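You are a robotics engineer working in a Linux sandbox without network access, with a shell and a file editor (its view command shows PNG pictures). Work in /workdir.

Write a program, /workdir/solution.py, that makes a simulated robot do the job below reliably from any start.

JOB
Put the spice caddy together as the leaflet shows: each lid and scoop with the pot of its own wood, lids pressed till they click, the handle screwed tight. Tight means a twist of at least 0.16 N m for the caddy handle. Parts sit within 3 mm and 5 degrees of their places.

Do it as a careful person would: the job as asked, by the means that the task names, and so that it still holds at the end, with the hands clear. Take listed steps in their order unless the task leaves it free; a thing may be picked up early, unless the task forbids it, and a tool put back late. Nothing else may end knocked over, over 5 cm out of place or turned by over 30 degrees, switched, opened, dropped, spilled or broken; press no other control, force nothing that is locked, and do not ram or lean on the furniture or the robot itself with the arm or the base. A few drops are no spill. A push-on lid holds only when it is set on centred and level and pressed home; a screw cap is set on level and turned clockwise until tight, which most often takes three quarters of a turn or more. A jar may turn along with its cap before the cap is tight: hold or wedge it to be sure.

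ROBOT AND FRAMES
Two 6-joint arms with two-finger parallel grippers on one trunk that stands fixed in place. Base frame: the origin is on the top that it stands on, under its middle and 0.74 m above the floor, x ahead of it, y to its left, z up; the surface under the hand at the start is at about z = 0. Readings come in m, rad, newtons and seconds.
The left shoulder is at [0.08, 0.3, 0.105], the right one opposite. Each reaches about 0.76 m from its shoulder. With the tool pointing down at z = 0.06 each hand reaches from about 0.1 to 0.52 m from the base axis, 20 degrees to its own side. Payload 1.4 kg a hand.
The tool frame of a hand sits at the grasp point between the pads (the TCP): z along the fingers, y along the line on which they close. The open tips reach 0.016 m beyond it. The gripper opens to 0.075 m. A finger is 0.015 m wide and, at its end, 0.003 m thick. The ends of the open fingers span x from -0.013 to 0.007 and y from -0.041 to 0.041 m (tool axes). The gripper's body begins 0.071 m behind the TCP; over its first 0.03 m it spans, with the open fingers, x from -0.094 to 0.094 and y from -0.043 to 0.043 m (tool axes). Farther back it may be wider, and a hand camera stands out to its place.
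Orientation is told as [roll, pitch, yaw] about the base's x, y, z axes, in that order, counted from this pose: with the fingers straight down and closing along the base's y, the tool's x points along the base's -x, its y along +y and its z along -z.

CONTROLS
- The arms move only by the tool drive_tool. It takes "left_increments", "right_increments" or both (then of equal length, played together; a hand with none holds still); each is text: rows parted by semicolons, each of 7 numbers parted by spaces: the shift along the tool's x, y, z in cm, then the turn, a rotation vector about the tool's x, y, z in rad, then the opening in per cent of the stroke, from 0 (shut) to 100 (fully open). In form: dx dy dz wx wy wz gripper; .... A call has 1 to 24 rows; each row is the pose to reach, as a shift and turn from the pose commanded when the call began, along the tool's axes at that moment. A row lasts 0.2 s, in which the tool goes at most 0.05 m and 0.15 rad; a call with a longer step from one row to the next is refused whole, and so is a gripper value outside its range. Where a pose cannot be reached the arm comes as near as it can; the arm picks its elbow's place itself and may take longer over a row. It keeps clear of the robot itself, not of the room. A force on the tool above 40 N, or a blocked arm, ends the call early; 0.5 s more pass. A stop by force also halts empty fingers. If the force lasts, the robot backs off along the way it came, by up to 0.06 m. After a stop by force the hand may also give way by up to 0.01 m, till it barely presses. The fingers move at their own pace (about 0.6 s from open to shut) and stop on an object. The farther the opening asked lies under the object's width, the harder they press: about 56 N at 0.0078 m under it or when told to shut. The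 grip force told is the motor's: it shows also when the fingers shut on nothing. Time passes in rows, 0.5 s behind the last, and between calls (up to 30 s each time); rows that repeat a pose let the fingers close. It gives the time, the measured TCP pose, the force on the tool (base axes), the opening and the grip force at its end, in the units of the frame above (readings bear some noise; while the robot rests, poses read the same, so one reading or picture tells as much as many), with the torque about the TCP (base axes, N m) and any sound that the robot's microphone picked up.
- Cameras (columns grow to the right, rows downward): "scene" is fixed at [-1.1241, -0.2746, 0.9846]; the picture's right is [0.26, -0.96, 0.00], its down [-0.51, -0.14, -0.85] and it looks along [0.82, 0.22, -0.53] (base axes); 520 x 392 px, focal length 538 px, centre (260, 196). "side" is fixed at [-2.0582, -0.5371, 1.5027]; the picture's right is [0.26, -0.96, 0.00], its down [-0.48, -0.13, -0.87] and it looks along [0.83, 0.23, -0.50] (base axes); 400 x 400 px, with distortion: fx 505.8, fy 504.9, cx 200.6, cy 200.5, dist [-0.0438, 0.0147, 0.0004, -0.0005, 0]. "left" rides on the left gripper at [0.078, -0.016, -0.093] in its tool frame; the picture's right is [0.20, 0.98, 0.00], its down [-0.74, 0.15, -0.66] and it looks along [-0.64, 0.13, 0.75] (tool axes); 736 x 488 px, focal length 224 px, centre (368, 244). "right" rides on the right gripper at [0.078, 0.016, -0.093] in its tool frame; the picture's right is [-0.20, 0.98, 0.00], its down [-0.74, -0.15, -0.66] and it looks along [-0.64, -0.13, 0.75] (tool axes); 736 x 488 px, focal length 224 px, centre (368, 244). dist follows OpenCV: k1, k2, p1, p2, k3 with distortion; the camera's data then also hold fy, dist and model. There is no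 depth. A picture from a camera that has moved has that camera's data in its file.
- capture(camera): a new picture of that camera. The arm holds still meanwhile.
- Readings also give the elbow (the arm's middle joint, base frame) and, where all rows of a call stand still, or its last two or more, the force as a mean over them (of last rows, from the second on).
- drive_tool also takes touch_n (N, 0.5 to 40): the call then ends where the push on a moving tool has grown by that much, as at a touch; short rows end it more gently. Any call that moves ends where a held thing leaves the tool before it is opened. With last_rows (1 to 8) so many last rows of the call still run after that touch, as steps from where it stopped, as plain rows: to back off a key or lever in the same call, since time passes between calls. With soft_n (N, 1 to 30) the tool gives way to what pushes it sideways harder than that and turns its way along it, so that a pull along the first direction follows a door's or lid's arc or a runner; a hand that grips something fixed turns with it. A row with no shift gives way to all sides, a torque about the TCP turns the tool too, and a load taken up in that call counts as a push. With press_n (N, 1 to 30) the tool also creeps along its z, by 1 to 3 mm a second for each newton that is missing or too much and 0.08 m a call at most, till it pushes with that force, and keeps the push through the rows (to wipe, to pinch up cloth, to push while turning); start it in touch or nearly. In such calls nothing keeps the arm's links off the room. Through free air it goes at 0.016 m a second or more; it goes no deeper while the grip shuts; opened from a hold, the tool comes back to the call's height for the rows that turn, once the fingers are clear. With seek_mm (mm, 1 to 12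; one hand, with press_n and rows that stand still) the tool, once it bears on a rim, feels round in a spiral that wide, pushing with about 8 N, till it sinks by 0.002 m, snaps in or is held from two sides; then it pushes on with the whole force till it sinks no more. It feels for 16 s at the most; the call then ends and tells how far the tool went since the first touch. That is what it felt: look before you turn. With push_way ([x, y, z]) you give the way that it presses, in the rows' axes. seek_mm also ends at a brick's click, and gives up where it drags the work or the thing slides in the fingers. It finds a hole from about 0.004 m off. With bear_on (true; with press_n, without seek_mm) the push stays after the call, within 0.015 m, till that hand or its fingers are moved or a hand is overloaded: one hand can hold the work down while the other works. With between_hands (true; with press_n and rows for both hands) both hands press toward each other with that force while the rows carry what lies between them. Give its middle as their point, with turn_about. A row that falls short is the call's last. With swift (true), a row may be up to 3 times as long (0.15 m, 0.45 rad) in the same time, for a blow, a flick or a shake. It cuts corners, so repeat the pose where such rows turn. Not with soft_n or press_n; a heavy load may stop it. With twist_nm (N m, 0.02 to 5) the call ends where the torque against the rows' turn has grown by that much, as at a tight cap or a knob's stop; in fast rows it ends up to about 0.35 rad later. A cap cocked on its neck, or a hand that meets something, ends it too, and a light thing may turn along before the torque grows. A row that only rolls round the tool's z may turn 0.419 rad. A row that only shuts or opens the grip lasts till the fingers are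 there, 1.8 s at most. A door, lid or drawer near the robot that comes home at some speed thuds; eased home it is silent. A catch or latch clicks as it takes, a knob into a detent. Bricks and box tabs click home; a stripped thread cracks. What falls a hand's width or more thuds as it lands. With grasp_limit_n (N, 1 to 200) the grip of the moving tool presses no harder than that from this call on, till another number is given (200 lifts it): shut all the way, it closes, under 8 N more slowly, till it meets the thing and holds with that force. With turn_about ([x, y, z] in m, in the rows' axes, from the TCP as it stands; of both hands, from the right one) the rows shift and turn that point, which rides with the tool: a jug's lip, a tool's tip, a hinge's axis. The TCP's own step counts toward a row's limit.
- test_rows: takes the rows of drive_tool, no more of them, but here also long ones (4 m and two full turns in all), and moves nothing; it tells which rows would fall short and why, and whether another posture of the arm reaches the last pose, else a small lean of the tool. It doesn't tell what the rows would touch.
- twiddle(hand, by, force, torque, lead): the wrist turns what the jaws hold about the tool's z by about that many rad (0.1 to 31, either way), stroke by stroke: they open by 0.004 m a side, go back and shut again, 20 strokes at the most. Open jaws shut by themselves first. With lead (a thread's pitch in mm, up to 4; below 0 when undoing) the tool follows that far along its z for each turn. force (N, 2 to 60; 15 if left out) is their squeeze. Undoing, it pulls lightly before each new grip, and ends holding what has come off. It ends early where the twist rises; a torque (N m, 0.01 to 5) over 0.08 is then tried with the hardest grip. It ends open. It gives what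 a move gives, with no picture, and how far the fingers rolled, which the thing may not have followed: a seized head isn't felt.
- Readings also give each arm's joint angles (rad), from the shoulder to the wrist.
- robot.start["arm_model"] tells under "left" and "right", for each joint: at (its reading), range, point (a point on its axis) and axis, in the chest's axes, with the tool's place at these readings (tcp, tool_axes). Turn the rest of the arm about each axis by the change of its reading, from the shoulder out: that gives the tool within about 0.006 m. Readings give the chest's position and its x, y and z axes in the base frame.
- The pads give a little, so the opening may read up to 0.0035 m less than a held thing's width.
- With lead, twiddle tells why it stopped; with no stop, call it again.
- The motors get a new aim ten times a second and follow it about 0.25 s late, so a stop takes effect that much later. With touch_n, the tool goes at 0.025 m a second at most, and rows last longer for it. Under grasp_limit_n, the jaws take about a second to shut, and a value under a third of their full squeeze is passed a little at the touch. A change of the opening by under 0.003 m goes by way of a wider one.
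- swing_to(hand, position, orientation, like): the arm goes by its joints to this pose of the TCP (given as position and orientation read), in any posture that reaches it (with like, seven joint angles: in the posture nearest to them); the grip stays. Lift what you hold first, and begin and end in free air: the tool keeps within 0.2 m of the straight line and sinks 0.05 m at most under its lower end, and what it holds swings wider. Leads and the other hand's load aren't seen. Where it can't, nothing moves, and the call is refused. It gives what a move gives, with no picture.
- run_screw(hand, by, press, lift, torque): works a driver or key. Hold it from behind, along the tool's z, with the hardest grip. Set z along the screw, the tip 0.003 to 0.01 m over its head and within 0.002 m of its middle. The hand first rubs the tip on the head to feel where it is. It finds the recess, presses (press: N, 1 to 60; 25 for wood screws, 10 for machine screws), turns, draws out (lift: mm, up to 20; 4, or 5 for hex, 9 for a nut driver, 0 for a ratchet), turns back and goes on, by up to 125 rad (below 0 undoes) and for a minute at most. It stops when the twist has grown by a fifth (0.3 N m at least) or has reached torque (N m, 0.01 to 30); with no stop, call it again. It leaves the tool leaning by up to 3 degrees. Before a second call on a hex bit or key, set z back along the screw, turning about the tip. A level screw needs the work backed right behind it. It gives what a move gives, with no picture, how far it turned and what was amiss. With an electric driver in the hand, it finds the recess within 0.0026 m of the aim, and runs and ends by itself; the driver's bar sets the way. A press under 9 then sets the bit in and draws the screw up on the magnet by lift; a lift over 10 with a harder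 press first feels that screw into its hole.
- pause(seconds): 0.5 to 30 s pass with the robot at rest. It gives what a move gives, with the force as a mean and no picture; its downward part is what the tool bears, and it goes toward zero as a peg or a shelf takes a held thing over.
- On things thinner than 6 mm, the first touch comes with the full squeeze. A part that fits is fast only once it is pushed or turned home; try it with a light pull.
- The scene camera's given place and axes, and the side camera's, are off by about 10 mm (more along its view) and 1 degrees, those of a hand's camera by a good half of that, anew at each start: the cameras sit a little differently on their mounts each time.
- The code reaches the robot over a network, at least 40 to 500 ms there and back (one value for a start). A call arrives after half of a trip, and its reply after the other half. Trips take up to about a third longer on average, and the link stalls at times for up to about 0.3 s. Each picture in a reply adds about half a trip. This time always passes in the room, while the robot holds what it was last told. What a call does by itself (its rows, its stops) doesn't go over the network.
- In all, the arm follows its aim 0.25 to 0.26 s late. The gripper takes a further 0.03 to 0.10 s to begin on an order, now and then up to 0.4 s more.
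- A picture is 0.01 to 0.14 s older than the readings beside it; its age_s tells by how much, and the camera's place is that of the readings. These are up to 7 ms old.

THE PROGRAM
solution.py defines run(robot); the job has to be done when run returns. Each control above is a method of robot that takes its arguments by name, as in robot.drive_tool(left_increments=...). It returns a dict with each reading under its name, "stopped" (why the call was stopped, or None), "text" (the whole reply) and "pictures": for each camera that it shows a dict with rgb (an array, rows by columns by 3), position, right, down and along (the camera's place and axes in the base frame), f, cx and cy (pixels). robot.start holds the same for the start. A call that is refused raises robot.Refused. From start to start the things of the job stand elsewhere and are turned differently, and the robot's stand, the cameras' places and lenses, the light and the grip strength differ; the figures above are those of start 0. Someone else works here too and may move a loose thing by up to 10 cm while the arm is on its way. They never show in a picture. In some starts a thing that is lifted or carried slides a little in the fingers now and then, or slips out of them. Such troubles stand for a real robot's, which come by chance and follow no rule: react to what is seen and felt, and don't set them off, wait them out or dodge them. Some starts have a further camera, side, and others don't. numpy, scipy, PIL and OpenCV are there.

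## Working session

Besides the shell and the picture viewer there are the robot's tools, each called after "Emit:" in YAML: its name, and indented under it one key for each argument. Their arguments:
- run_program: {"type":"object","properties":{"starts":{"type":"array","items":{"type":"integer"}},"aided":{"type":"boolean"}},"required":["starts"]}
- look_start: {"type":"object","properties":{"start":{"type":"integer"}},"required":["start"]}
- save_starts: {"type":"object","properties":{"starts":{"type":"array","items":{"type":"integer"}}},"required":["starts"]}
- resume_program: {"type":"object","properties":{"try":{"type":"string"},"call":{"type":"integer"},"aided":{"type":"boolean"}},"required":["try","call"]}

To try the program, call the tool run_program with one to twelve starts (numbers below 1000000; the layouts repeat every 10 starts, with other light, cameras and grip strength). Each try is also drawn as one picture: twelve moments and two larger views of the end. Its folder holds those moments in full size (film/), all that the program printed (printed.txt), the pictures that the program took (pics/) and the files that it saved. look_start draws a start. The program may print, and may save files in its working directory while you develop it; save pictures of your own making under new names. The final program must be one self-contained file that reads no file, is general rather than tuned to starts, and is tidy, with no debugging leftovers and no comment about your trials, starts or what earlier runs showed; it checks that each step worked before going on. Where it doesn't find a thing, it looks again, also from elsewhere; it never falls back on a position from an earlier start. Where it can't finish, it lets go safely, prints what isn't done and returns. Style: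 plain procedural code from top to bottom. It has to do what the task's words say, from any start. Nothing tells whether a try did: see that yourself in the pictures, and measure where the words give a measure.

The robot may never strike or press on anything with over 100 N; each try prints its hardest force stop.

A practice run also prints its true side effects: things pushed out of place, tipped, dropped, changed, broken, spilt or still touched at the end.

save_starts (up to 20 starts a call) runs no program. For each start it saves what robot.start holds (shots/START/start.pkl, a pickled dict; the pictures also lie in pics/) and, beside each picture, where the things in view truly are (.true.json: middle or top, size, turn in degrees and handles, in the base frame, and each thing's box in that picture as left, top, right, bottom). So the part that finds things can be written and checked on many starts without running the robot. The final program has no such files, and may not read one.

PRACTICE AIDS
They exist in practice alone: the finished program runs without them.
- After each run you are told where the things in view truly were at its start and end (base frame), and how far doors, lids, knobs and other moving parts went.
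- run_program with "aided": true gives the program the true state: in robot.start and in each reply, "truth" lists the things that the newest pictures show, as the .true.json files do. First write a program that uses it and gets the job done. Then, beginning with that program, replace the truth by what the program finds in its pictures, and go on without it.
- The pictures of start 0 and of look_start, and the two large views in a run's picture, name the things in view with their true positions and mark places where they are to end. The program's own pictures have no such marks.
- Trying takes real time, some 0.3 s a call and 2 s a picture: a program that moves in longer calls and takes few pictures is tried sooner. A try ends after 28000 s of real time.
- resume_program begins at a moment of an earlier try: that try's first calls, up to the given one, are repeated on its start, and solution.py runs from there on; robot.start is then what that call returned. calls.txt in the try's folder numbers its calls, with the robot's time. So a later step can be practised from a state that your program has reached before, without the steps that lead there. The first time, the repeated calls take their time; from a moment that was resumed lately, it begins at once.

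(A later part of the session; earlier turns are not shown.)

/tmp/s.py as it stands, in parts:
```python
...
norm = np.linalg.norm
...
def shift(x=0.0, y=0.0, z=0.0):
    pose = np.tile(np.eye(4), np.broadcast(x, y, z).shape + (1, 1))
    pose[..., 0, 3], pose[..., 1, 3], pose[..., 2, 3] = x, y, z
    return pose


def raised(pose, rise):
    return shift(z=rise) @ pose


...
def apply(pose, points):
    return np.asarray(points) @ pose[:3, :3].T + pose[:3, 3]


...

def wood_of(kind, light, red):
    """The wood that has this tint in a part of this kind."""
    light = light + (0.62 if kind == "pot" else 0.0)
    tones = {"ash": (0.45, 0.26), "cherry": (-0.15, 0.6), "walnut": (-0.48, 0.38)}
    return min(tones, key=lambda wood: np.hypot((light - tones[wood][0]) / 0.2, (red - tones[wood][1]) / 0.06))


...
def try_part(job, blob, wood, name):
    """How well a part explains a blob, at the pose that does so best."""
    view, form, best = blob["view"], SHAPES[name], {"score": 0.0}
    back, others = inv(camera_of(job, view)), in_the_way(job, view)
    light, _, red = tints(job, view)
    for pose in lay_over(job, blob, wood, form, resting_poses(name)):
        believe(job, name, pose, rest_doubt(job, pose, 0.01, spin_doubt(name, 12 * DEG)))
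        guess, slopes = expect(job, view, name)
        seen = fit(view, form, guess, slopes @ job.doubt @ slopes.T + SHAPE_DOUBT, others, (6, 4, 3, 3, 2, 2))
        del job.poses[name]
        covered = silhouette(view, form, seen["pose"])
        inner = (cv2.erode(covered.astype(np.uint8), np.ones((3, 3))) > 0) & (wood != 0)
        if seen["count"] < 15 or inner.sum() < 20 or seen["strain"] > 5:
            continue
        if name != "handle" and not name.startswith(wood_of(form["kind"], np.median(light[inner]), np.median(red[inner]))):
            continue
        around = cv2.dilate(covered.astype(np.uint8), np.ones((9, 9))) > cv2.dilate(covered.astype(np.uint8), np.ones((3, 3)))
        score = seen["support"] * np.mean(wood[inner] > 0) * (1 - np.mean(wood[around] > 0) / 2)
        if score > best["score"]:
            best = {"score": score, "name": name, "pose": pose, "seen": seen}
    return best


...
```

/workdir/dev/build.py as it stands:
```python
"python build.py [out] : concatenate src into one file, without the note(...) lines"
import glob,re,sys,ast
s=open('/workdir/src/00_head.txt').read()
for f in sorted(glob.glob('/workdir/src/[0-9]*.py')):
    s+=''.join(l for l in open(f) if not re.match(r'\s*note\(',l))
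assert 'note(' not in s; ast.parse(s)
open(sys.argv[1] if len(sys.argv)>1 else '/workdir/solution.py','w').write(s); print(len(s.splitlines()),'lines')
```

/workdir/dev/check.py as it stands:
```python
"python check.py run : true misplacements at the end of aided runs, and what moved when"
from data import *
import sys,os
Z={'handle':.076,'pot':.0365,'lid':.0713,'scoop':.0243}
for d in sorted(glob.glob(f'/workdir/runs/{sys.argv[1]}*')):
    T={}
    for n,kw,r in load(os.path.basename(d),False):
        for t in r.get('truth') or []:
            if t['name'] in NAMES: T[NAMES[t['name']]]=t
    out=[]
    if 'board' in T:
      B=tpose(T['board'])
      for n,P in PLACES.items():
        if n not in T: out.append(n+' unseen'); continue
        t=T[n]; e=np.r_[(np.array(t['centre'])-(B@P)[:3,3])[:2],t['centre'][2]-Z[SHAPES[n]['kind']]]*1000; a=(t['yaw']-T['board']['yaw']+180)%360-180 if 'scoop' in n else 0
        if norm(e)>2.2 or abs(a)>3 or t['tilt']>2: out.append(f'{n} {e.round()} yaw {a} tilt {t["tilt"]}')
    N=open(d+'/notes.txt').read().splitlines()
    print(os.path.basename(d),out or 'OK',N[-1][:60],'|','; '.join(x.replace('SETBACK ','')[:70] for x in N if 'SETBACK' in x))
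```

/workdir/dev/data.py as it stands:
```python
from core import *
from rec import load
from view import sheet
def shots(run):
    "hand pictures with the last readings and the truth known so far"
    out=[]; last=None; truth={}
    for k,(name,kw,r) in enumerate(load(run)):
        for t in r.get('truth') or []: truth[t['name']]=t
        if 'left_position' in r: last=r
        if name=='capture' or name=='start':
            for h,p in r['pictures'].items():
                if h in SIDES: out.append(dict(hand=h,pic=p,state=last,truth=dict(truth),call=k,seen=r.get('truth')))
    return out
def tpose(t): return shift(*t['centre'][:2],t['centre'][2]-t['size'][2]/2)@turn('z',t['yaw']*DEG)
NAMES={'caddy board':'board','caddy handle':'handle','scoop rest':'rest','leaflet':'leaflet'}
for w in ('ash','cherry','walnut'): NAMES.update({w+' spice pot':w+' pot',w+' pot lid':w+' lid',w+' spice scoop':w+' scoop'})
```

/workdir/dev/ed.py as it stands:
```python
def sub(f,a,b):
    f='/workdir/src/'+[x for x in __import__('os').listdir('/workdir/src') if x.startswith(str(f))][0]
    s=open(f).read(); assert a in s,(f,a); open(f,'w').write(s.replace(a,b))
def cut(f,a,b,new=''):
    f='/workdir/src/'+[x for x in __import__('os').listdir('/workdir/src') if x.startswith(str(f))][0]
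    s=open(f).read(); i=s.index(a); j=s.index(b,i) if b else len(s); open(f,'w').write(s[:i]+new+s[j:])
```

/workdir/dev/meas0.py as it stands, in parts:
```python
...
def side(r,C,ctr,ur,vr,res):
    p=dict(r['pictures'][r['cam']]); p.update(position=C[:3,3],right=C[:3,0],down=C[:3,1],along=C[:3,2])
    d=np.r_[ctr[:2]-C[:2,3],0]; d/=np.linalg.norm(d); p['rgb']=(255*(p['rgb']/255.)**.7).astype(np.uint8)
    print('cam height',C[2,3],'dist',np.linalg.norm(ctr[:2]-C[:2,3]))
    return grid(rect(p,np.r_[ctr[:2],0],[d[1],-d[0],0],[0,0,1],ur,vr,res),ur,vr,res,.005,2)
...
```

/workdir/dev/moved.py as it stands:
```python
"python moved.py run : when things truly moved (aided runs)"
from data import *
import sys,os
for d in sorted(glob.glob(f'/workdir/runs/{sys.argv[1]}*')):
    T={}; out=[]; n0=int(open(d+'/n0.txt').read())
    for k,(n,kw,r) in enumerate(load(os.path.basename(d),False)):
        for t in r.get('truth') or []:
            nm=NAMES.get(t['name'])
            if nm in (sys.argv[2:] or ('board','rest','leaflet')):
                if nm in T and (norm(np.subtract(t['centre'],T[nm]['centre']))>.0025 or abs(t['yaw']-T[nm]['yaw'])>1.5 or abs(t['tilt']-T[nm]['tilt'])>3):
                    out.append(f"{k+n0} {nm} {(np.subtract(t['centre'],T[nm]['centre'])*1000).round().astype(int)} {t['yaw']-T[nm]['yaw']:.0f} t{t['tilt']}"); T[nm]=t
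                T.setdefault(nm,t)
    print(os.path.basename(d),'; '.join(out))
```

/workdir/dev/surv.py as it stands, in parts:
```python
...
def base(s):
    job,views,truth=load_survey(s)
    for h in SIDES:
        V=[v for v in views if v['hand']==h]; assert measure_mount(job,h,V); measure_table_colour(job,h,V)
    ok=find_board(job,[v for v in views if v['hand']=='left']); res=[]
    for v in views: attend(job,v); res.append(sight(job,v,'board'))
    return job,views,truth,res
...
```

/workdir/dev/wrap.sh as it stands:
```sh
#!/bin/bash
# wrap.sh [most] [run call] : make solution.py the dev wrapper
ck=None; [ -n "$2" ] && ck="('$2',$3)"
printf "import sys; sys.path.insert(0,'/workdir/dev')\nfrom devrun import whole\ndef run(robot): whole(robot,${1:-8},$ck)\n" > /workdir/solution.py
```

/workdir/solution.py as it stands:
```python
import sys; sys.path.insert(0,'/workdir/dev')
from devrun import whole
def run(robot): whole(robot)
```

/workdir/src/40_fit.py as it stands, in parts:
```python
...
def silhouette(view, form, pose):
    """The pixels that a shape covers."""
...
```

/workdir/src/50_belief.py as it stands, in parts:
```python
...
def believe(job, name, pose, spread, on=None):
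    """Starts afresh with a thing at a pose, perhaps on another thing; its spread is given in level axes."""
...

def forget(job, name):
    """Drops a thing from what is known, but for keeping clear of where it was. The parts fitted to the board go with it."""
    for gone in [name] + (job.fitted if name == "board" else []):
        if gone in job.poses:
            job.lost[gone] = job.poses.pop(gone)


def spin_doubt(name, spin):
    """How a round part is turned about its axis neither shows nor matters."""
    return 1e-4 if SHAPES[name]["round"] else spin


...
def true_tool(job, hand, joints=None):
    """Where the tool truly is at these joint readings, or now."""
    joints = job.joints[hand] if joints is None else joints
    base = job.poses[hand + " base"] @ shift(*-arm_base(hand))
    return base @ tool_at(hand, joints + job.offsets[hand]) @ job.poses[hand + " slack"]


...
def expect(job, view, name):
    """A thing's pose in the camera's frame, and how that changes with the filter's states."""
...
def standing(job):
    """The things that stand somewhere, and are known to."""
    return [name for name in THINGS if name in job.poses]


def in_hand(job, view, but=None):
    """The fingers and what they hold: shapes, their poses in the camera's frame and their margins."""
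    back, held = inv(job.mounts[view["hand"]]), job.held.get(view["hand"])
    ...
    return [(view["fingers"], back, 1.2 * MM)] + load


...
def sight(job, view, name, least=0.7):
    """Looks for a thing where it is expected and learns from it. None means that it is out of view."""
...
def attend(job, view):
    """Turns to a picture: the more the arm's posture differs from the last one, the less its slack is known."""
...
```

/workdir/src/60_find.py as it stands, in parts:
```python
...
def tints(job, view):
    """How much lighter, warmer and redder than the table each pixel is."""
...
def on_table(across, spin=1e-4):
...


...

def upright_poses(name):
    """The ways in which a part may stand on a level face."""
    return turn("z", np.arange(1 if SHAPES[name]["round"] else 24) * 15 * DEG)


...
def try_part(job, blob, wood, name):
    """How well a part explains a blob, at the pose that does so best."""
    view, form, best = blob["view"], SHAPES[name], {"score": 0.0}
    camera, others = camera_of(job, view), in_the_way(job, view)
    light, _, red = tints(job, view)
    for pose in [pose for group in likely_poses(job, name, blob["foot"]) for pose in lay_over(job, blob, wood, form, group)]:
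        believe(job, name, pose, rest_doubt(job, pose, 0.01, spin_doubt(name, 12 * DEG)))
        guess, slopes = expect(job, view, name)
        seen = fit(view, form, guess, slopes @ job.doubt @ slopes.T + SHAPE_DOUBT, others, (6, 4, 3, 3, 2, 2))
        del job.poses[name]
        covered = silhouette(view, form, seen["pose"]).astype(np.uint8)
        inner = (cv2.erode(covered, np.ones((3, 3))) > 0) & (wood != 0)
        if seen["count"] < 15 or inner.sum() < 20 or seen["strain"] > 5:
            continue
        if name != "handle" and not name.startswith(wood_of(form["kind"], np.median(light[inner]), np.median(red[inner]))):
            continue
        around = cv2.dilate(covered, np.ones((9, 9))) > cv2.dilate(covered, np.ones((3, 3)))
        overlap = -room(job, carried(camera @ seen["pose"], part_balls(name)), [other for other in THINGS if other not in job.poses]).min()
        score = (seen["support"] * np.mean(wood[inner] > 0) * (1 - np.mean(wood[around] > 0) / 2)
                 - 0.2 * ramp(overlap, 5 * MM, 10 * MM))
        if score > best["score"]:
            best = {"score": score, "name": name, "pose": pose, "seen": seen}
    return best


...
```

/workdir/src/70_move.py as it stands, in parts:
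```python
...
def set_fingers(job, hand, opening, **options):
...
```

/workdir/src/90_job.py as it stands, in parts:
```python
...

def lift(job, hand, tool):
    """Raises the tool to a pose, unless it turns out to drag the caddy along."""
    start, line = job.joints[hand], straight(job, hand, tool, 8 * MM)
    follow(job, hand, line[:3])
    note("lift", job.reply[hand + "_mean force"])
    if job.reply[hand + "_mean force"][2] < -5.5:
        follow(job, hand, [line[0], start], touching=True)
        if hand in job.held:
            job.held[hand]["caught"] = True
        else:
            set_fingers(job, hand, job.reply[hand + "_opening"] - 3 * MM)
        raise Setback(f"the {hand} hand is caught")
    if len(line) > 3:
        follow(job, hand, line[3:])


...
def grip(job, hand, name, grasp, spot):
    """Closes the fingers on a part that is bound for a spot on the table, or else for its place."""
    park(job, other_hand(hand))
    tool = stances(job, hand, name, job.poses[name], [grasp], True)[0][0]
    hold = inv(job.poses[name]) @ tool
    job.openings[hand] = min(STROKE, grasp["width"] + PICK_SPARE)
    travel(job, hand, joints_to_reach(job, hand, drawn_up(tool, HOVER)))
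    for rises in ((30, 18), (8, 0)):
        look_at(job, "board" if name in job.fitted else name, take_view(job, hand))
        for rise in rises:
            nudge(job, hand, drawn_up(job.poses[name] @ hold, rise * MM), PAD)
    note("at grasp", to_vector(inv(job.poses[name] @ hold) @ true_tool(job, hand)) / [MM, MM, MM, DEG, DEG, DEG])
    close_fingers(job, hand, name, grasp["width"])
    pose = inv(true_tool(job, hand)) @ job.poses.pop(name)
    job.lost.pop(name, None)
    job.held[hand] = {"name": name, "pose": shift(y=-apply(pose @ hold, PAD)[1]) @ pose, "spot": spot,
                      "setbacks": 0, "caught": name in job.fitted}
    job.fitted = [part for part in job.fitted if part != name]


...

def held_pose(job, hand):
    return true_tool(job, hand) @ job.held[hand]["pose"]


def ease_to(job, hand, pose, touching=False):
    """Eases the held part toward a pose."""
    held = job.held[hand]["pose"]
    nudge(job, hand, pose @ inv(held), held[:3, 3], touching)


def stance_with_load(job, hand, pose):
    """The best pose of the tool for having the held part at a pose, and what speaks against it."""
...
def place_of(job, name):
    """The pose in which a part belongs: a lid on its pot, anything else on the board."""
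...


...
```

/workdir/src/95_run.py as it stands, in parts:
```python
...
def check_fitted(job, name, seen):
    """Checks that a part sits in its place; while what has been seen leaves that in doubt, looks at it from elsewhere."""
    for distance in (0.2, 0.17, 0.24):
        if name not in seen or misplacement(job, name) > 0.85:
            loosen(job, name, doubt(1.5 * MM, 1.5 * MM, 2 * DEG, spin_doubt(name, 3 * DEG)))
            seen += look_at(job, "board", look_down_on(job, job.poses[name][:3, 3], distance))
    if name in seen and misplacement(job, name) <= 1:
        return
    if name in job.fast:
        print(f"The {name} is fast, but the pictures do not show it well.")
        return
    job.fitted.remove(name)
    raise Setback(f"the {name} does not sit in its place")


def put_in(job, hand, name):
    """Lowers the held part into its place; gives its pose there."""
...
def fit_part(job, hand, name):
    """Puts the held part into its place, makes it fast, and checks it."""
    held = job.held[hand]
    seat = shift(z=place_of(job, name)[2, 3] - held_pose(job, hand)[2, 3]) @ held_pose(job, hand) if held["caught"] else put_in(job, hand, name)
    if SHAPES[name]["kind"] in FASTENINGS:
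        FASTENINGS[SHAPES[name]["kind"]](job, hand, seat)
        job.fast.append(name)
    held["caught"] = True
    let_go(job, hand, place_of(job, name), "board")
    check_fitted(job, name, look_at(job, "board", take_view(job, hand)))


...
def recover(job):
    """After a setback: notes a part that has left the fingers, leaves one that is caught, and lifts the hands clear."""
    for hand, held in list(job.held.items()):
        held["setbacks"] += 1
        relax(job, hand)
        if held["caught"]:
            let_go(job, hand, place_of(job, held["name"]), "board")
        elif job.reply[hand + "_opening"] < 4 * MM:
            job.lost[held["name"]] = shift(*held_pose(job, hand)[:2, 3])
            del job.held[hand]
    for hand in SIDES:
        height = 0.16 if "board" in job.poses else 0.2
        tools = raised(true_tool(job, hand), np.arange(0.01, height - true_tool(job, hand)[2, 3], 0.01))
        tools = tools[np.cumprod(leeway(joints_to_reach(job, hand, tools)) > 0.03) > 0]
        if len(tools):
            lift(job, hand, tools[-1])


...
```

```bash
cd /workdir/dev; export OMP_NUM_THREADS=1 OPENBLAS_NUM_THREADS=1; python - <<'EOF'
from ed import *
sub(90,'''        if hand in job.held:
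            job.held[hand]["caught"] = True
        else:
            set_fingers(job, hand, job.reply[hand + "_opening"] - 3 * MM)
''','''        set_fingers(job, hand, job.reply[hand + "_opening"] + (PLACE_SPARE if hand in job.held else -3 * MM))
        if hand in job.held:
            lose_held(job, hand)
''')
sub(90,"def lift(",'''def held_pose(job, hand):
    return true_tool(job, hand) @ job.held[hand]["pose"]


def lose_held(job, hand):
    """Notes that the part has left the fingers about here."""
    pose = shift(*held_pose(job, hand)[:2, 3])
    job.lost[job.held.pop(hand)["name"]] = pose


def lift(''')
sub(90,'''def held_pose(job, hand):
    return true_tool(job, hand) @ job.held[hand]["pose"]


def ease_to''','def ease_to')
sub(90,'"caught": name in job.fitted','"seated": name in job.fitted')
sub(95,'''            job.lost[held["name"]] = shift(*held_pose(job, hand)[:2, 3])
            del job.held[hand]
''','''            lose_held(job, hand)
''')
sub(95,'''    seat = shift(z=place_of(job, name)[2, 3] - held_pose(job, hand)[2, 3]) @ held_pose(job, hand) if held["caught"] else put_in(job, hand, name)
''','''    if held["seated"]:
        seat = raised(held_pose(job, hand), (place_of(job, name) - held_pose(job, hand))[2, 3])
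    else:
        seat = put_in(job, hand, name)
''')
sub(95,'"caught"','"seated"')
sub(95,"leaves one that is caught","leaves one that is seated")
sub(95,"    if name in job.fast:\n        print(f\"The {name} is fast, but the pictures do not show it well.\")","    if name in job.fast or name.replace(\"pot\", \"lid\") in job.fast:\n        print(f\"The {name} is left as it is, though the pictures do not show it well.\")")
sub(75,"""            forget(job, name)
""","""            forget(job, name)
            if name != "board":
                del job.lost[name]
""")
EOF
cat > t5.py <<'EOF'
from surv import *
import pickle
rows=[]
for s in range(20,30):
    job,views,truth,res=base(s); b=apply(job.poses['board'],[0,0,.017])-truth['board']['centre']; b[2]=0
    for n in list(PLACES)+['rest','leaflet']:
        if n in truth and n!='leaflet' and truth[n]['tilt']<3: believe(job,n,shift(*b)@tpose(truth[n]),on_table(.004,spin_doubt(n,.03)))
    for v in views:
        attend(job,v)
        for n in standing(job):
            if ' ' in n and sight(job,v,n):
                c=silhouette(v,SHAPES[n],expect(job,v,n)[0]).astype(np.uint8); inner=cv2.erode(c,np.ones((3,3)))>0
                for f,p,_ in in_hand(job,v): inner&=~silhouette(v,f,p)
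                around=cv2.dilate(c,np.ones((15,15)))>cv2.dilate(c,np.ones((5,5))); T=tints(job,v)
                if inner.sum()>20: rows.append((s,n,*[np.median(x[inner]) for x in T],*[np.median(x[around]) for x in T],inner.sum()))
pickle.dump(rows,open('/tmp/tones.pkl','wb'))
for n in list(PLACES)[1:]:
    x=np.array([r[2:] for r in rows if r[1]==n]); x=np.c_[x[:,:3],x[:,:3]-x[:,3:6]]
    print('%-13s'%n,len(x),*['%5.2f %5.2f %5.2f |'%tuple(np.percentile(x[:,i],[1,50,99])) for i in range(6)])
EOF
python t5.py
```

```text
ash pot       53 -0.28 -0.09  0.11 |  0.63  0.68  0.79 |  0.24  0.27  0.31 | -0.20 -0.02  0.16 |  0.39  0.64  0.77 |  0.12  0.25  0.30 |
cherry pot    51 -0.89 -0.71 -0.48 |  1.00  1.16  1.28 |  0.57  0.63  0.68 | -0.86 -0.60 -0.45 |  0.93  1.11  1.25 |  0.53  0.61  0.67 |
walnut pot    56 -1.33 -1.03 -0.87 |  0.60  0.69  0.77 |  0.35  0.39  0.42 | -1.22 -0.97 -0.70 |  0.52  0.68  0.75 |  0.30  0.38  0.41 |
ash lid       40  0.32  0.50  0.63 |  0.49  0.66  0.69 |  0.15  0.26  0.27 |  0.45  0.57  0.65 |  0.41  0.61  0.67 |  0.11  0.23  0.27 |
cherry lid    48 -0.28 -0.06  0.06 |  1.03  1.13  1.21 |  0.56  0.61  0.64 | -0.19 -0.05  0.06 |  0.91  1.09  1.18 |  0.49  0.58  0.63 |
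walnut lid    50 -0.80 -0.50 -0.30 |  0.58  0.69  0.78 |  0.33  0.38  0.42 | -0.56 -0.45 -0.29 |  0.51  0.64  0.75 |  0.29  0.35  0.40 |
ash scoop     42 -0.09  0.38  0.55 |  0.46  0.61  0.68 |  0.17  0.25  0.28 |  0.00  0.43  0.85 |  0.11  0.58  0.65 | -0.03  0.23  0.26 |
cherry scoop  35 -0.36 -0.13  0.21 |  0.91  1.13  1.23 |  0.43  0.56  0.62 | -0.27 -0.06  0.12 |  0.85  1.11  1.24 |  0.39  0.55  0.61 |
walnut scoop  38 -0.65 -0.46 -0.29 |  0.62  0.77  0.87 |  0.33  0.40  0.43 | -0.62 -0.42 -0.11 |  0.62  0.77  0.85 |  0.33  0.39  0.42 |
```

```bash
cd /workdir/dev; python - <<'EOF'
from ed import *
cut(60,"def wood_of(","def upright_poses(",'''def wood_of(kind, tint):
    """The wood that has this tint in a part of this kind; a pot shows mostly its shaded side."""
    tones = {"ash": (0.45, 0.64, 0.26), "cherry": (-0.1, 1.13, 0.59), "walnut": (-0.45, 0.73, 0.39)}
    tint = np.add(tint, [0.6 if kind == "pot" else 0, 0, 0])
    return min(tones, key=lambda wood: norm((tint - tones[wood]) / [0.3, 0.12, 0.06]))


''')
sub(60,"    light, _, red = tints(job, view)\n    for pose in [","    for pose in [")
sub(60,'wood_of(form["kind"], np.median(light[inner]), np.median(red[inner]))','wood_of(form["kind"], [np.median(tint[inner]) for tint in tints(job, view)])')
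EOF
python -m pyflakes /tmp/s.py 2>&1 | head -3; python build.py /tmp/s.py; ./wrap.sh 5; cat ../solution.py
```

```text
python3.13: No module named pyflakes
1819 lines
import sys; sys.path.insert(0,'/workdir/dev')
from devrun import whole
def run(robot): whole(robot,5,None)
```

Emit:
run_program:
  starts: [50,53,55,56,57,58,59]
  aided: true

```text
start 50: the program ran to its end; ended at 1006 s after 531 calls; force stops 1, the hardest at 40 N; side effects: none; picture: runs/022_start50/film.png
truly, at the start (base frame, m): caddy board middle [0.321, 0.187, 0.017], turned 35.0 degrees; ash spice pot middle [0.747, 0.225, 0.025], turned 57.0 degrees; ash spice scoop middle [0.139, -0.11, 0.021], turned 76.0 degrees; cherry spice pot middle [0.604, 0.258, 0.025], turned 50.0 degrees; cherry spice scoop middle [0.134, 0.094, 0.007], turned 5.0 degrees; walnut spice pot middle [0.513, 0.339, 0.025], turned -159.0 degrees; walnut spice scoop middle [0.248, -0.056, 0.014], turned -103.0 degrees; ash pot lid middle [0.301, -0.2, 0.016], turned -40.0 degrees; cherry pot lid middle [0.492, 0.119, 0.016], turned -145.0 degrees; walnut pot lid middle [-0.037, -0.131, 0.016], turned 59.0 degrees; caddy handle middle [0.778, 0.316, 0.056], turned 139.0 degrees; scoop rest middle [0.187, -0.065, 0.007], turned -131.0 degrees; leaflet middle [0.571, -0.075, 0.133], turned -134.0 degrees
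truly, at the end (base frame, m): caddy board middle [0.32, 0.187, 0.017], turned 35.0 degrees; ash spice pot middle [0.229, 0.179, 0.036], turned -29.0 degrees; ash spice scoop middle [0.289, 0.094, 0.024], turned 34.0 degrees; cherry spice pot middle [0.294, 0.226, 0.036], turned -4.0 degrees; cherry spice scoop middle [0.354, 0.141, 0.024], turned 35.0 degrees; walnut spice pot middle [0.359, 0.272, 0.036], turned -169.0 degrees; walnut spice scoop middle [0.419, 0.187, 0.024], turned 35.0 degrees; ash pot lid middle [0.229, 0.179, 0.071], turned 21.0 degrees; cherry pot lid middle [0.294, 0.226, 0.071], turned 170.0 degrees; walnut pot lid middle [0.359, 0.272, 0.071], turned 104.0 degrees; caddy handle middle [0.325, 0.181, 0.076], turned 130.0 degrees; scoop rest middle [0.184, -0.056, 0.007], turned -128.0 degrees
Trying again: the cherry pot did not go into its place.
Trying again: the ash lid did not go into its place.
Trying again: the fingers did not close on the walnut scoop as they should.
The walnut pot is left as it is, though the pictures do not show it well.
The caddy is put together.

start 53: the program ran to its end; ended at 1036 s after 554 calls; force stops 0; side effects: none; picture: runs/022_start53/film.png
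truly, at the start (base frame, m): caddy board middle [0.458, 0.194, 0.017], turned -68.0 degrees; ash spice pot middle [0.677, 0.343, 0.025], turned -96.0 degrees; ash spice scoop middle [0.222, -0.102, 0.007], turned 117.0 degrees; cherry spice pot middle [0.728, 0.218, 0.025], turned 29.0 degrees; cherry spice scoop middle [0.344, -0.03, 0.007], turned -28.0 degrees; walnut spice pot middle [0.473, 0.446, 0.025], turned 28.0 degrees; walnut spice scoop middle [0.248, 0.136, 0.007], turned -7.0 degrees; ash pot lid middle [-0.001, -0.125, 0.016], turned -52.0 degrees; cherry pot lid middle [0.098, 0.091, 0.016], turned -71.0 degrees; walnut pot lid middle [0.256, -0.188, 0.016], turned 132.0 degrees; caddy handle middle [0.591, 0.485, 0.056], turned -29.0 degrees; scoop rest middle [0.131, -0.032, 0.007], turned -135.0 degrees; leaflet middle [0.596, -0.038, 0.133], turned -135.0 degrees
truly, at the end (base frame, m): caddy board middle [0.462, 0.198, 0.017], turned -71.0 degrees; ash spice pot middle [0.48, 0.29, 0.036], turned -106.0 degrees; ash spice scoop middle [0.382, 0.254, 0.024], turned -71.0 degrees; cherry spice pot middle [0.507, 0.213, 0.036], turned 78.0 degrees; cherry spice scoop middle [0.409, 0.18, 0.024], turned -71.0 degrees; walnut spice pot middle [0.532, 0.138, 0.036], turned 1.0 degrees; walnut spice scoop middle [0.434, 0.105, 0.024], turned -70.0 degrees; ash pot lid middle [0.48, 0.29, 0.071], turned 83.0 degrees; cherry pot lid middle [0.507, 0.213, 0.071], turned 33.0 degrees; walnut pot lid middle [0.532, 0.138, 0.071], turned -169.0 degrees; caddy handle middle [0.455, 0.196, 0.076], turned -71.0 degrees; scoop rest middle [0.131, -0.032, 0.007], turned -135.0 degrees; oiled scoop middle [-0.143, -0.413, 0.024], turned -45.0 degrees
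Trying again: the ash lid did not go into its place.
Trying again: the right arm was stopped: stopped in row 2 (right hand): the held thing left the tool; the commanded pose is now the measured one.
Trying again: the left arm was stopped: stopped in row 8 (left hand): the held thing left the tool; the commanded pose is now the measured one.
Trying again: the cherry scoop does not sit in its place.
The ash pot is left as it is, though the pictures do not show it well.
The cherry pot is left as it is, though the pictures do not show it well.
The caddy is put together.

start 55: the program ran to its end; ended at 824 s after 458 calls; force stops 0; side effects: none; picture: runs/022_start55/film.png
truly, at the start (base frame, m): caddy board middle [0.383, 0.206, 0.017], turned 102.0 degrees; ash spice pot middle [0.283, 0.549, 0.025], turned 169.0 degrees; ash spice scoop middle [0.416, -0.243, 0.007], turned -36.0 degrees; cherry spice pot middle [0.217, 0.422, 0.025], turned 103.0 degrees; cherry spice scoop middle [0.277, 0.016, 0.007], turned -167.0 degrees; walnut spice pot middle [0.506, 0.478, 0.025], turned -23.0 degrees; walnut spice scoop middle [0.197, -0.221, 0.007], turned 80.0 degrees; ash pot lid middle [0.162, -0.012, 0.016], turned -130.0 degrees; cherry pot lid middle [0.431, 0.002, 0.016], turned 93.0 degrees; walnut pot lid middle [0.423, -0.099, 0.016], turned 11.0 degrees; caddy handle middle [0.228, 0.314, 0.056], turned 77.0 degrees; scoop rest middle [0.321, -0.111, 0.007], turned -89.0 degrees; oiled scoop middle [0.341, -0.543, 0.024], turned 0.0 degrees; oiled spoon middle [0.158, -0.531, 0.02], turned 0.0 degrees; oiled scoop middle [0.341, -0.634, 0.024], turned 0.0 degrees; oiled scoop rest middle [0.336, -0.635, 0.007], turned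 -90.0 degrees
truly, at the end (base frame, m): caddy board middle [0.385, 0.207, 0.017], turned 100.0 degrees; ash spice pot middle [0.353, 0.12, 0.036], turned 59.0 degrees; ash spice scoop middle [0.456, 0.139, 0.024], turned 101.0 degrees; cherry spice pot middle [0.339, 0.199, 0.036], turned -53.0 degrees; cherry spice scoop middle [0.442, 0.217, 0.024], turned 101.0 degrees; walnut spice pot middle [0.325, 0.278, 0.036], turned -14.0 degrees; walnut spice scoop middle [0.428, 0.297, 0.024], turned 100.0 degrees; ash pot lid middle [0.353, 0.12, 0.071], turned -85.0 degrees; cherry pot lid middle [0.339, 0.199, 0.071], turned 138.0 degrees; walnut pot lid middle [0.325, 0.278, 0.071], turned 56.0 degrees; caddy handle middle [0.392, 0.208, 0.076], turned 27.0 degrees; oiled spoon middle [0.158, -0.531, 0.02], turned 0.0 degrees; oiled scoop middle [0.341, -0.543, 0.024], turned 0.0 degrees; oiled spoon middle [0.158, -0.6, 0.02], turned 0.0 degrees; scoop rest middle [0.321, -0.111, 0.007], turned -89.0 degrees; oiled spoon rest middle [0.162, -0.635, 0.007], turned -90.0 degrees
The caddy is put together.

start 56: the program ran to its end; ended at 1034 s after 499 calls; force stops 0; side effects: none; picture: runs/022_start56/film.png
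truly, at the start (base frame, m): caddy board middle [0.266, 0.211, 0.017], turned -21.0 degrees; ash spice pot middle [0.307, 0.491, 0.025], turned 151.0 degrees; ash spice scoop middle [0.12, -0.046, 0.007], turned -8.0 degrees; cherry spice pot middle [0.398, 0.544, 0.025], turned -101.0 degrees; cherry spice scoop middle [0.142, -0.127, 0.007], turned -164.0 degrees; walnut spice pot middle [0.277, 0.393, 0.025], turned -106.0 degrees; walnut spice scoop middle [0.195, 0.023, 0.007], turned 48.0 degrees; ash pot lid middle [0.335, -0.315, 0.016], turned -18.0 degrees; cherry pot lid middle [0.358, -0.152, 0.016], turned -47.0 degrees; walnut pot lid middle [0.475, -0.152, 0.016], turned 1.0 degrees; caddy handle middle [0.164, 0.492, 0.056], turned -53.0 degrees; leaflet middle [0.531, 0.139, 0.133], turned -89.0 degrees; scoop rest middle [0.226, -0.11, 0.007], turned -85.0 degrees; oiled scoop middle [0.291, -0.593, 0.024], turned 0.0 degrees; oiled spoon middle [0.108, -0.581, 0.02], turned 0.0 degrees; oiled scoop middle [0.291, -0.684, 0.024], turned 0.0 degrees
truly, at the end (base frame, m): caddy board middle [0.266, 0.212, 0.017], turned -21.0 degrees; ash spice pot middle [0.208, 0.284, 0.036], turned 145.0 degrees; ash spice scoop middle [0.171, 0.189, 0.024], turned -21.0 degrees; cherry spice pot middle [0.283, 0.256, 0.036], turned 73.0 degrees; cherry spice scoop middle [0.246, 0.159, 0.024], turned -21.0 degrees; walnut spice pot middle [0.358, 0.226, 0.036], turned -159.0 degrees; walnut spice scoop middle [0.32, 0.13, 0.024], turned -21.0 degrees; ash pot lid middle [0.208, 0.284, 0.071], turned 177.0 degrees; cherry pot lid middle [0.283, 0.256, 0.071], turned -61.0 degrees; walnut pot lid middle [0.358, 0.226, 0.071], turned 76.0 degrees; caddy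 handle middle [0.263, 0.205, 0.076], turned -149.0 degrees; oiled scoop middle [0.291, -0.593, 0.024], turned 0.0 degrees; oiled spoon middle [0.108, -0.581, 0.02], turned 0.0 degrees; scoop rest middle [0.226, -0.11, 0.007], turned -85.0 degrees; oiled spoon middle [0.108, -0.65, 0.02], turned 0.0 degrees; oiled scoop middle [0.291, -0.684, 0.024], turned 0.0 degrees
The ash pot is left as it is, though the pictures do not show it well.
Trying again: the board is not where it was.
The ash pot is left as it is, though the pictures do not show it well.
The cherry pot is left as it is, though the pictures do not show it well.
The caddy is put together.

start 57: the program ran to its end; ended at 772 s after 444 calls; force stops 0; side effects: none; picture: runs/022_start57/film.png
truly, at the start (base frame, m): caddy board middle [0.332, 0.231, 0.017], turned -93.0 degrees; ash spice pot middle [0.352, 0.689, 0.025], turned 32.0 degrees; ash spice scoop middle [0.493, -0.194, 0.007], turned -43.0 degrees; cherry spice pot middle [0.454, 0.43, 0.025], turned 52.0 degrees; cherry spice scoop middle [0.186, 0.035, 0.007], turned -180.0 degrees; walnut spice pot middle [0.261, 0.423, 0.025], turned -1.0 degrees; walnut spice scoop middle [0.197, -0.181, 0.007], turned -165.0 degrees; ash pot lid middle [0.572, -0.058, 0.016], turned -165.0 degrees; cherry pot lid middle [0.189, 0.098, 0.016], turned 176.0 degrees; walnut pot lid middle [0.378, 0.027, 0.016], turned -66.0 degrees; caddy handle middle [0.162, 0.234, 0.056], turned 94.0 degrees; leaflet middle [0.607, 0.248, 0.133], turned -91.0 degrees; oiled scoop middle [0.341, -0.543, 0.024], turned 0.0 degrees; scoop rest middle [0.266, -0.08, 0.007], turned -90.0 degrees; oiled spoon middle [0.158, -0.531,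 0.02], turned 0.0 degrees; oiled scoop middle [0.341, -0.634, 0.024], turned 0.0 degrees
truly, at the end (base frame, m): caddy board middle [0.331, 0.231, 0.017], turned -93.0 degrees; ash spice pot middle [0.382, 0.309, 0.036], turned -15.0 degrees; ash spice scoop middle [0.278, 0.314, 0.024], turned -92.0 degrees; cherry spice pot middle [0.378, 0.229, 0.036], turned 169.0 degrees; cherry spice scoop middle [0.275, 0.234, 0.024], turned -92.0 degrees; walnut spice pot middle [0.374, 0.149, 0.036], turned -20.0 degrees; walnut spice scoop middle [0.269, 0.152, 0.024], turned -93.0 degrees; ash pot lid middle [0.382, 0.309, 0.071], turned -134.0 degrees; cherry pot lid middle [0.378, 0.229, 0.071], turned -94.0 degrees; walnut pot lid middle [0.374, 0.149, 0.071], turned -51.0 degrees; caddy handle middle [0.324, 0.231, 0.076], turned 77.0 degrees; oiled spoon middle [0.158, -0.531, 0.02], turned 0.0 degrees; oiled scoop middle [0.341, -0.543, 0.024], turned 0.0 degrees; oiled spoon middle [0.158, -0.6, 0.02], turned 0.0 degrees; oiled spoon rest middle [0.162, -0.635, 0.007], turned -90.0 degrees; scoop rest middle [0.266, -0.08, 0.007], turned -90.0 degrees
The ash pot is left as it is, though the pictures do not show it well.
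The cherry pot is left as it is, though the pictures do not show it well.
The caddy is put together.

start 58: the program ran to its end; ended at 837 s after 470 calls; force stops 0; side effects: none; picture: runs/022_start58/film.png
truly, at the start (base frame, m): caddy board middle [0.392, 0.144, 0.017], turned -142.0 degrees; ash spice pot middle [0.679, 0.351, 0.025], turned -57.0 degrees; ash spice scoop middle [0.319, -0.067, 0.007], turned 55.0 degrees; cherry spice pot middle [0.39, 0.386, 0.025], turned 97.0 degrees; cherry spice scoop middle [0.26, -0.212, 0.007], turned 39.0 degrees; walnut spice pot middle [0.573, 0.259, 0.025], turned 167.0 degrees; walnut spice scoop middle [0.092, -0.112, 0.017], turned 153.0 degrees; ash pot lid middle [0.039, 0.144, 0.016], turned -108.0 degrees; cherry pot lid middle [0.228, -0.09, 0.016], turned -136.0 degrees; walnut pot lid middle [0.263, 0.259, 0.016], turned -83.0 degrees; caddy handle middle [0.518, 0.5, 0.056], turned -124.0 degrees; scoop rest middle [0.12, -0.055, 0.007], turned -150.0 degrees; leaflet middle [0.547, -0.066, 0.133], turned -129.0 degrees
truly, at the end (base frame, m): caddy board middle [0.392, 0.144, 0.017], turned -142.0 degrees; ash spice pot middle [0.483, 0.155, 0.036], turned -108.0 degrees; ash spice scoop middle [0.42, 0.238, 0.024], turned -142.0 degrees; cherry spice pot middle [0.421, 0.107, 0.036], turned 44.0 degrees; cherry spice scoop middle [0.356, 0.189, 0.024], turned -141.0 degrees; walnut spice pot middle [0.358, 0.058, 0.036], turned 130.0 degrees; walnut spice scoop middle [0.293, 0.14, 0.024], turned -143.0 degrees; ash pot lid middle [0.483, 0.155, 0.071], turned -77.0 degrees; cherry pot lid middle [0.421, 0.107, 0.071], turned -91.0 degrees; walnut pot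 lid middle [0.358, 0.058, 0.071], turned -99.0 degrees; caddy handle middle [0.388, 0.15, 0.076], turned -176.0 degrees; scoop rest middle [0.12, -0.055, 0.007], turned -150.0 degrees; oiled scoop middle [-0.143, -0.413, 0.024], turned -45.0 degrees; leaflet middle [0.547, -0.066, 0.133], turned -129.0 degrees
Trying again: the ash pot did not go into its place.
The ash pot is left as it is, though the pictures do not show it well.
The caddy is put together.

start 59: the program ran to its end; ended at 1046 s after 522 calls; force stops 0; side effects: none; picture: runs/022_start59/film.png
truly, at the start (base frame, m): caddy board middle [0.239, 0.179, 0.017], turned 94.0 degrees; ash spice pot middle [0.221, 0.443, 0.025], turned 81.0 degrees; ash spice scoop middle [0.423, -0.329, 0.007], turned -162.0 degrees; cherry spice pot middle [0.548, 0.397, 0.025], turned -94.0 degrees; cherry spice scoop middle [0.312, -0.328, 0.007], turned 12.0 degrees; walnut spice pot middle [0.419, 0.33, 0.025], turned -78.0 degrees; walnut spice scoop middle [0.186, -0.15, 0.007], turned 18.0 degrees; ash pot lid middle [0.156, -0.033, 0.016], turned 167.0 degrees; cherry pot lid middle [0.414, 0.082, 0.016], turned 12.0 degrees; walnut pot lid middle [0.337, -0.129, 0.016], turned 95.0 degrees; caddy handle middle [0.492, 0.473, 0.056], turned 19.0 degrees; scoop rest middle [0.266, -0.18, 0.007], turned -90.0 degrees; oiled scoop middle [0.341, -0.643, 0.024], turned 0.0 degrees; oiled spoon middle [0.158, -0.631, 0.02], turned 0.0 degrees; leaflet middle [0.6, 0.079, 0.133], turned -92.0 degrees
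truly, at the end (base frame, m): caddy board middle [0.144, 0.158, 0.017], turned 68.0 degrees; ash spice pot middle [-0.021, 0.248, 0.028], turned 112.0 degrees; ash spice scoop middle [0.166, 0.064, 0.024], turned 69.0 degrees; cherry spice pot middle [0.101, 0.176, 0.036], turned -150.0 degrees; cherry spice scoop middle [0.196, 0.138, 0.024], turned 69.0 degrees; walnut spice pot middle [0.13, 0.249, 0.036], turned -84.0 degrees; walnut spice scoop middle [0.229, 0.211, 0.024], turned 67.0 degrees; ash pot lid middle [-0.054, 0.235, 0.028], turned -68.0 degrees; cherry pot lid middle [0.101, 0.176, 0.071], turned 12.0 degrees; walnut pot lid middle [0.13, 0.249, 0.071], turned 145.0 degrees; caddy handle middle [0.151, 0.155, 0.076], turned -60.0 degrees; scoop rest middle [0.266, -0.18, 0.007], turned -90.0 degrees; oiled spoon middle [0.158, -0.631, 0.02], turned 0.0 degrees; oiled scoop middle [0.341, -0.643, 0.024], turned 0.0 degrees; oiled spoon middle [0.158, -0.7, 0.02], turned 0.0 degrees; oiled spoon rest middle [0.162, -0.735, 0.007], turned -90.0 degrees
Trying again: the cherry lid is not where it was.
Trying again: the board is not where it was.
The ash pot is left as it is, though the pictures do not show it well.
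The cherry pot is left as it is, though the pictures do not show it well.
The walnut pot is left as it is, though the pictures do not show it well.
The ash lid is left as it is, though the pictures do not show it well.
The caddy is put together.
```

```bash
cd /workdir/dev; export OMP_NUM_THREADS=1 OPENBLAS_NUM_THREADS=1; python check.py 022 | cut -c1-420; python moved.py 022
```

```text
022_start50 OK 531 END 975 153 | 252 the cherry pot did not go into its place; 312 the ash lid did not go into its place; 487 the fingers did not close on the walnut scoop as they should
022_start53 OK 554 END 943 133 | 288 the ash lid did not go into its place; 375 the right arm was stopped: stopped in row 2 (right hand): the held; 394 the left arm was stopped: stopped in row 8 (left hand): the held t; 461 the cherry scoop does not sit in its place
022_start55 OK 458 END 782 121 | 
022_start56 OK 499 END 882 111 | 473 the board is not where it was
022_start57 OK 444 END 703 90 | 
022_start58 OK 470 END 826 106 | 195 the ash pot did not go into its place
022_start59 ['ash pot [-92. 147.  -8.] yaw 0 tilt 90', 'ash lid [-125.  134.  -43.] yaw 0 tilt 90', 'ash scoop [-1.  2. -0.] yaw 1.0 tilt 0'] 522 END 948 121 | 280 the cherry lid is not where it was; 382 the board is not where it was
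022_start50 405 rest [-2  6  0] 1 t0; 485 rest [5 0 0] 0 t0; 487 rest [-5  2  0] 2 t0
022_start53 169 board [2 2 0] -2 t0; 456 board [2 2 0] -1 t0
022_start55 137 board [2 1 0] -2 t0
022_start56 
022_start57 
022_start58 
022_start59 357 board [-74  16   0] -22 t0; 367 board [-21 -37   0] -4 t0
```

```bash
cd /workdir; grep -n "STEP whole" runs/022_start59/notes.txt | head; awk '$1>=480' runs/022_start59/notes.txt | grep -v "blob\|  see\|held" | cut -c1-140 | head -70
```

```text
1177:486 STEP whole caddy
480 drive l 4  miss [ 0.1 -0.4  1.1] F [-0.6, 0.2, 1.5] 0.0152  
480 line up [-0.5 -0.2 15.7 -0.6  0.3  0.2]
481 drive l 7  miss [1.4 0.1 3.8] F [0.1, 0.5, 6.1] 0.0152  
481 lowered [ 0.6 -1.3  0.8  0.1 -0.1 -0.1]
482 drive l 2  miss [0.  0.5 0.2] F [-2.9, 1.0, -0.4] 0.0152  
483 drive l 1  miss [-0.6 -0.1 -0.2] F [-0.7, 1.4, 0.7] 0.0235  
484 drive l 5  miss [ 0.9 -0.5 -0.7] F [0.2, 0.8, -2.3] 0.0235  
484 lift [-0.17, 0.28, -1.54]
485 drive l 5  miss [ 0.1  0.2 -0.3] F [1.3, 0.3, -1.7] 0.0235  
486 placed walnut scoop [ 0.4 -1.5 -0.4  0.2 -0.6 -1.6]
486 placed walnut scoop [ 0.4 -1.5 -0.4  0.2 -0.6 -1.6]
486 placed walnut scoop [ 0.4 -1.5 -0.4  0.2 -0.6 -1.6]
486 placed walnut scoop [ 0.4 -1.5 -0.4  0.2 -0.6 -1.6]
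486 STEP whole caddy
486 travel left 2 [-50. -17. 102.  85.  90.   0.]
487 drive l 11  miss [-1.3  1.1 -0.3] F [0.5, 0.1, -2.0] 0.0235  
487 travel right 2 [81.  6. 83. 57. 90.  3.]
488 drive r 22  miss [ 0.9 -0.7  0.8] F [-0.3, -0.7, 0.2] 0.0748  
489 placed handle [ 0.1 -0.1  0.4 -0.2 -0.1  0. ]
489 placed handle [ 0.1 -0.1  0.4 -0.2 -0.1  0. ]
489 placed handle [ 0.1 -0.1  0.4 -0.2 -0.1  0. ]
489 placed handle [ 0.1 -0.1  0.4 -0.2 -0.1  0. ]
489 travel right 2 [-20. -17. 102.  85.  90.   0.]
490 drive r 22  miss [-1.1  0.7 -1.1] F [1.9, -1.0, 2.0] 0.0748  
490 travel left 3 [120. -24. 118.  83.  90. -46.]
492 drive l 37  miss [ 1.1 -0.9  1.6] F [0.7, 0.6, 0.2] 0.075  
493 travel left 3 [ 76. -23. 119.  72.  62. -68.]
495 drive l 28  miss [0.6 2.1 0.3] F [0.0, -1.6, 1.4] 0.075  
496 travel left 3 [-50. -17. 102.  85.  90.   0.]
498 drive l 33  miss [ 2.3 -1.7 -5.6] F [-1.3, -1.5, -2.1] 0.075  
498 travel right 2 [ 62.   4.  85.  75.  63. -59.]
499 drive r 24  miss [2.1 0.2 4.9] F [-1.1, -1.8, -2.2] 0.0748  
500 travel right 2 [-20. -17. 102.  85.  90.   0.]
501 drive r 24  miss [ 2.6  1.6 -1.7] F [1.1, -0.1, 0.9] 0.0748  
501 travel left 3 [ 79. -33. 123.  79. 107.  59.]
502 drive l 16  miss [ 1.9 -0.9  1.4] F [-0.1, -1.2, 0.9] 0.075  
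503 travel left 2 [ 93. -19. 116.  82.  90.  -2.]
504 drive l 14  miss [-0.2  2.3 -2.2] F [0.8, 1.4, -2.0] 0.075  
505 travel left 2 [ 97. -34. 123.  79. 107.  59.]
506 drive l 12  miss [-0.2 -0.5  0.9] F [1.5, -0.6, 1.4] 0.075  
507 travel left 4 [ 32. -21. 118.  83.  91. -44.]
508 drive l 15  miss [0.9 0.7 0.5] F [1.0, -0.9, 1.0] 0.075  
509 travel left 2 [ 19. -17. 116.  81.  91.   1.]
510 drive l 11  miss [-1.3 -1.1 -0.5] F [-2.4, 0.1, -1.0] 0.075  
511 travel left 2 [-50. -17. 102.  85.  90.   0.]
512 drive l 13  miss [-0.1 -0.  -2.6] F [0.5, -1.1, -2.2] 0.075  
512 travel right 2 [84. 31. 33. 82. 90.  3.]
514 drive r 26  miss [ 6.7 -0.9  0.2] F [0.3, -1.9, -1.5] 0.0748  
515 travel right 2 [ 85.  29.  63.  70.  63. -56.]
516 drive r 12  miss [ 53.7   0.6 110.2] F [0.0, 1.6, 1.7] 0.0748  
517 travel right 2 [ 85.  29.  63.  70.  63. -56.]
518 drive r 12  miss [ 53.8   0.6 110.1] F [0.8, 0.9, 1.2] 0.0748  
519 travel right 2 [ 63.  17.  69.  77.  63. -57.]
520 drive r 10  miss [ 0.4  1.4 -4.9] F [1.5, 3.0, 2.1] 0.0748  
521 placed cherry lid [-0.1 -0.5  0.2 -0.2  0.  67.5]
521 placed cherry lid [-0.1 -0.5  0.2 -0.2  0.  67.5]
521 placed cherry lid [-0.1 -0.5  0.2 -0.2  0.  67.5]
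521 placed cherry lid [-0.1 -0.5  0.2 -0.2  0.  67.5]
521 placed walnut lid [-0.  -0.   0.2 -0.1  0.1 67.5]
521 placed walnut lid [-0.  -0.   0.2 -0.1  0.1 67.5]
521 placed walnut lid [-0.  -0.   0.2 -0.1  0.1 67.5]
521 placed walnut lid [-0.  -0.   0.2 -0.1  0.1 67.5]
521 placed ash scoop [ 0.2  1.1 -0.2  0.1 -0.5  0.6]
521 placed ash scoop [ 0.2  1.1 -0.2  0.1 -0.5  0.6]
521 placed ash scoop [ 0.2  1.1 -0.2  0.1 -0.5  0.6]
521 placed ash scoop [ 0.2  1.1 -0.2  0.1 -0.5  0.6]
521 placed cherry scoop [-0.   1.6 -0.4  0.  -0.5  1.1]
521 placed cherry scoop [-0.   1.6 -0.4  0.  -0.5  1.1]
521 placed cherry scoop [-0.   1.6 -0.4  0.  -0.5  1.1]
521 placed cherry scoop [-0.   1.6 -0.4  0.  -0.5  1.1]
```

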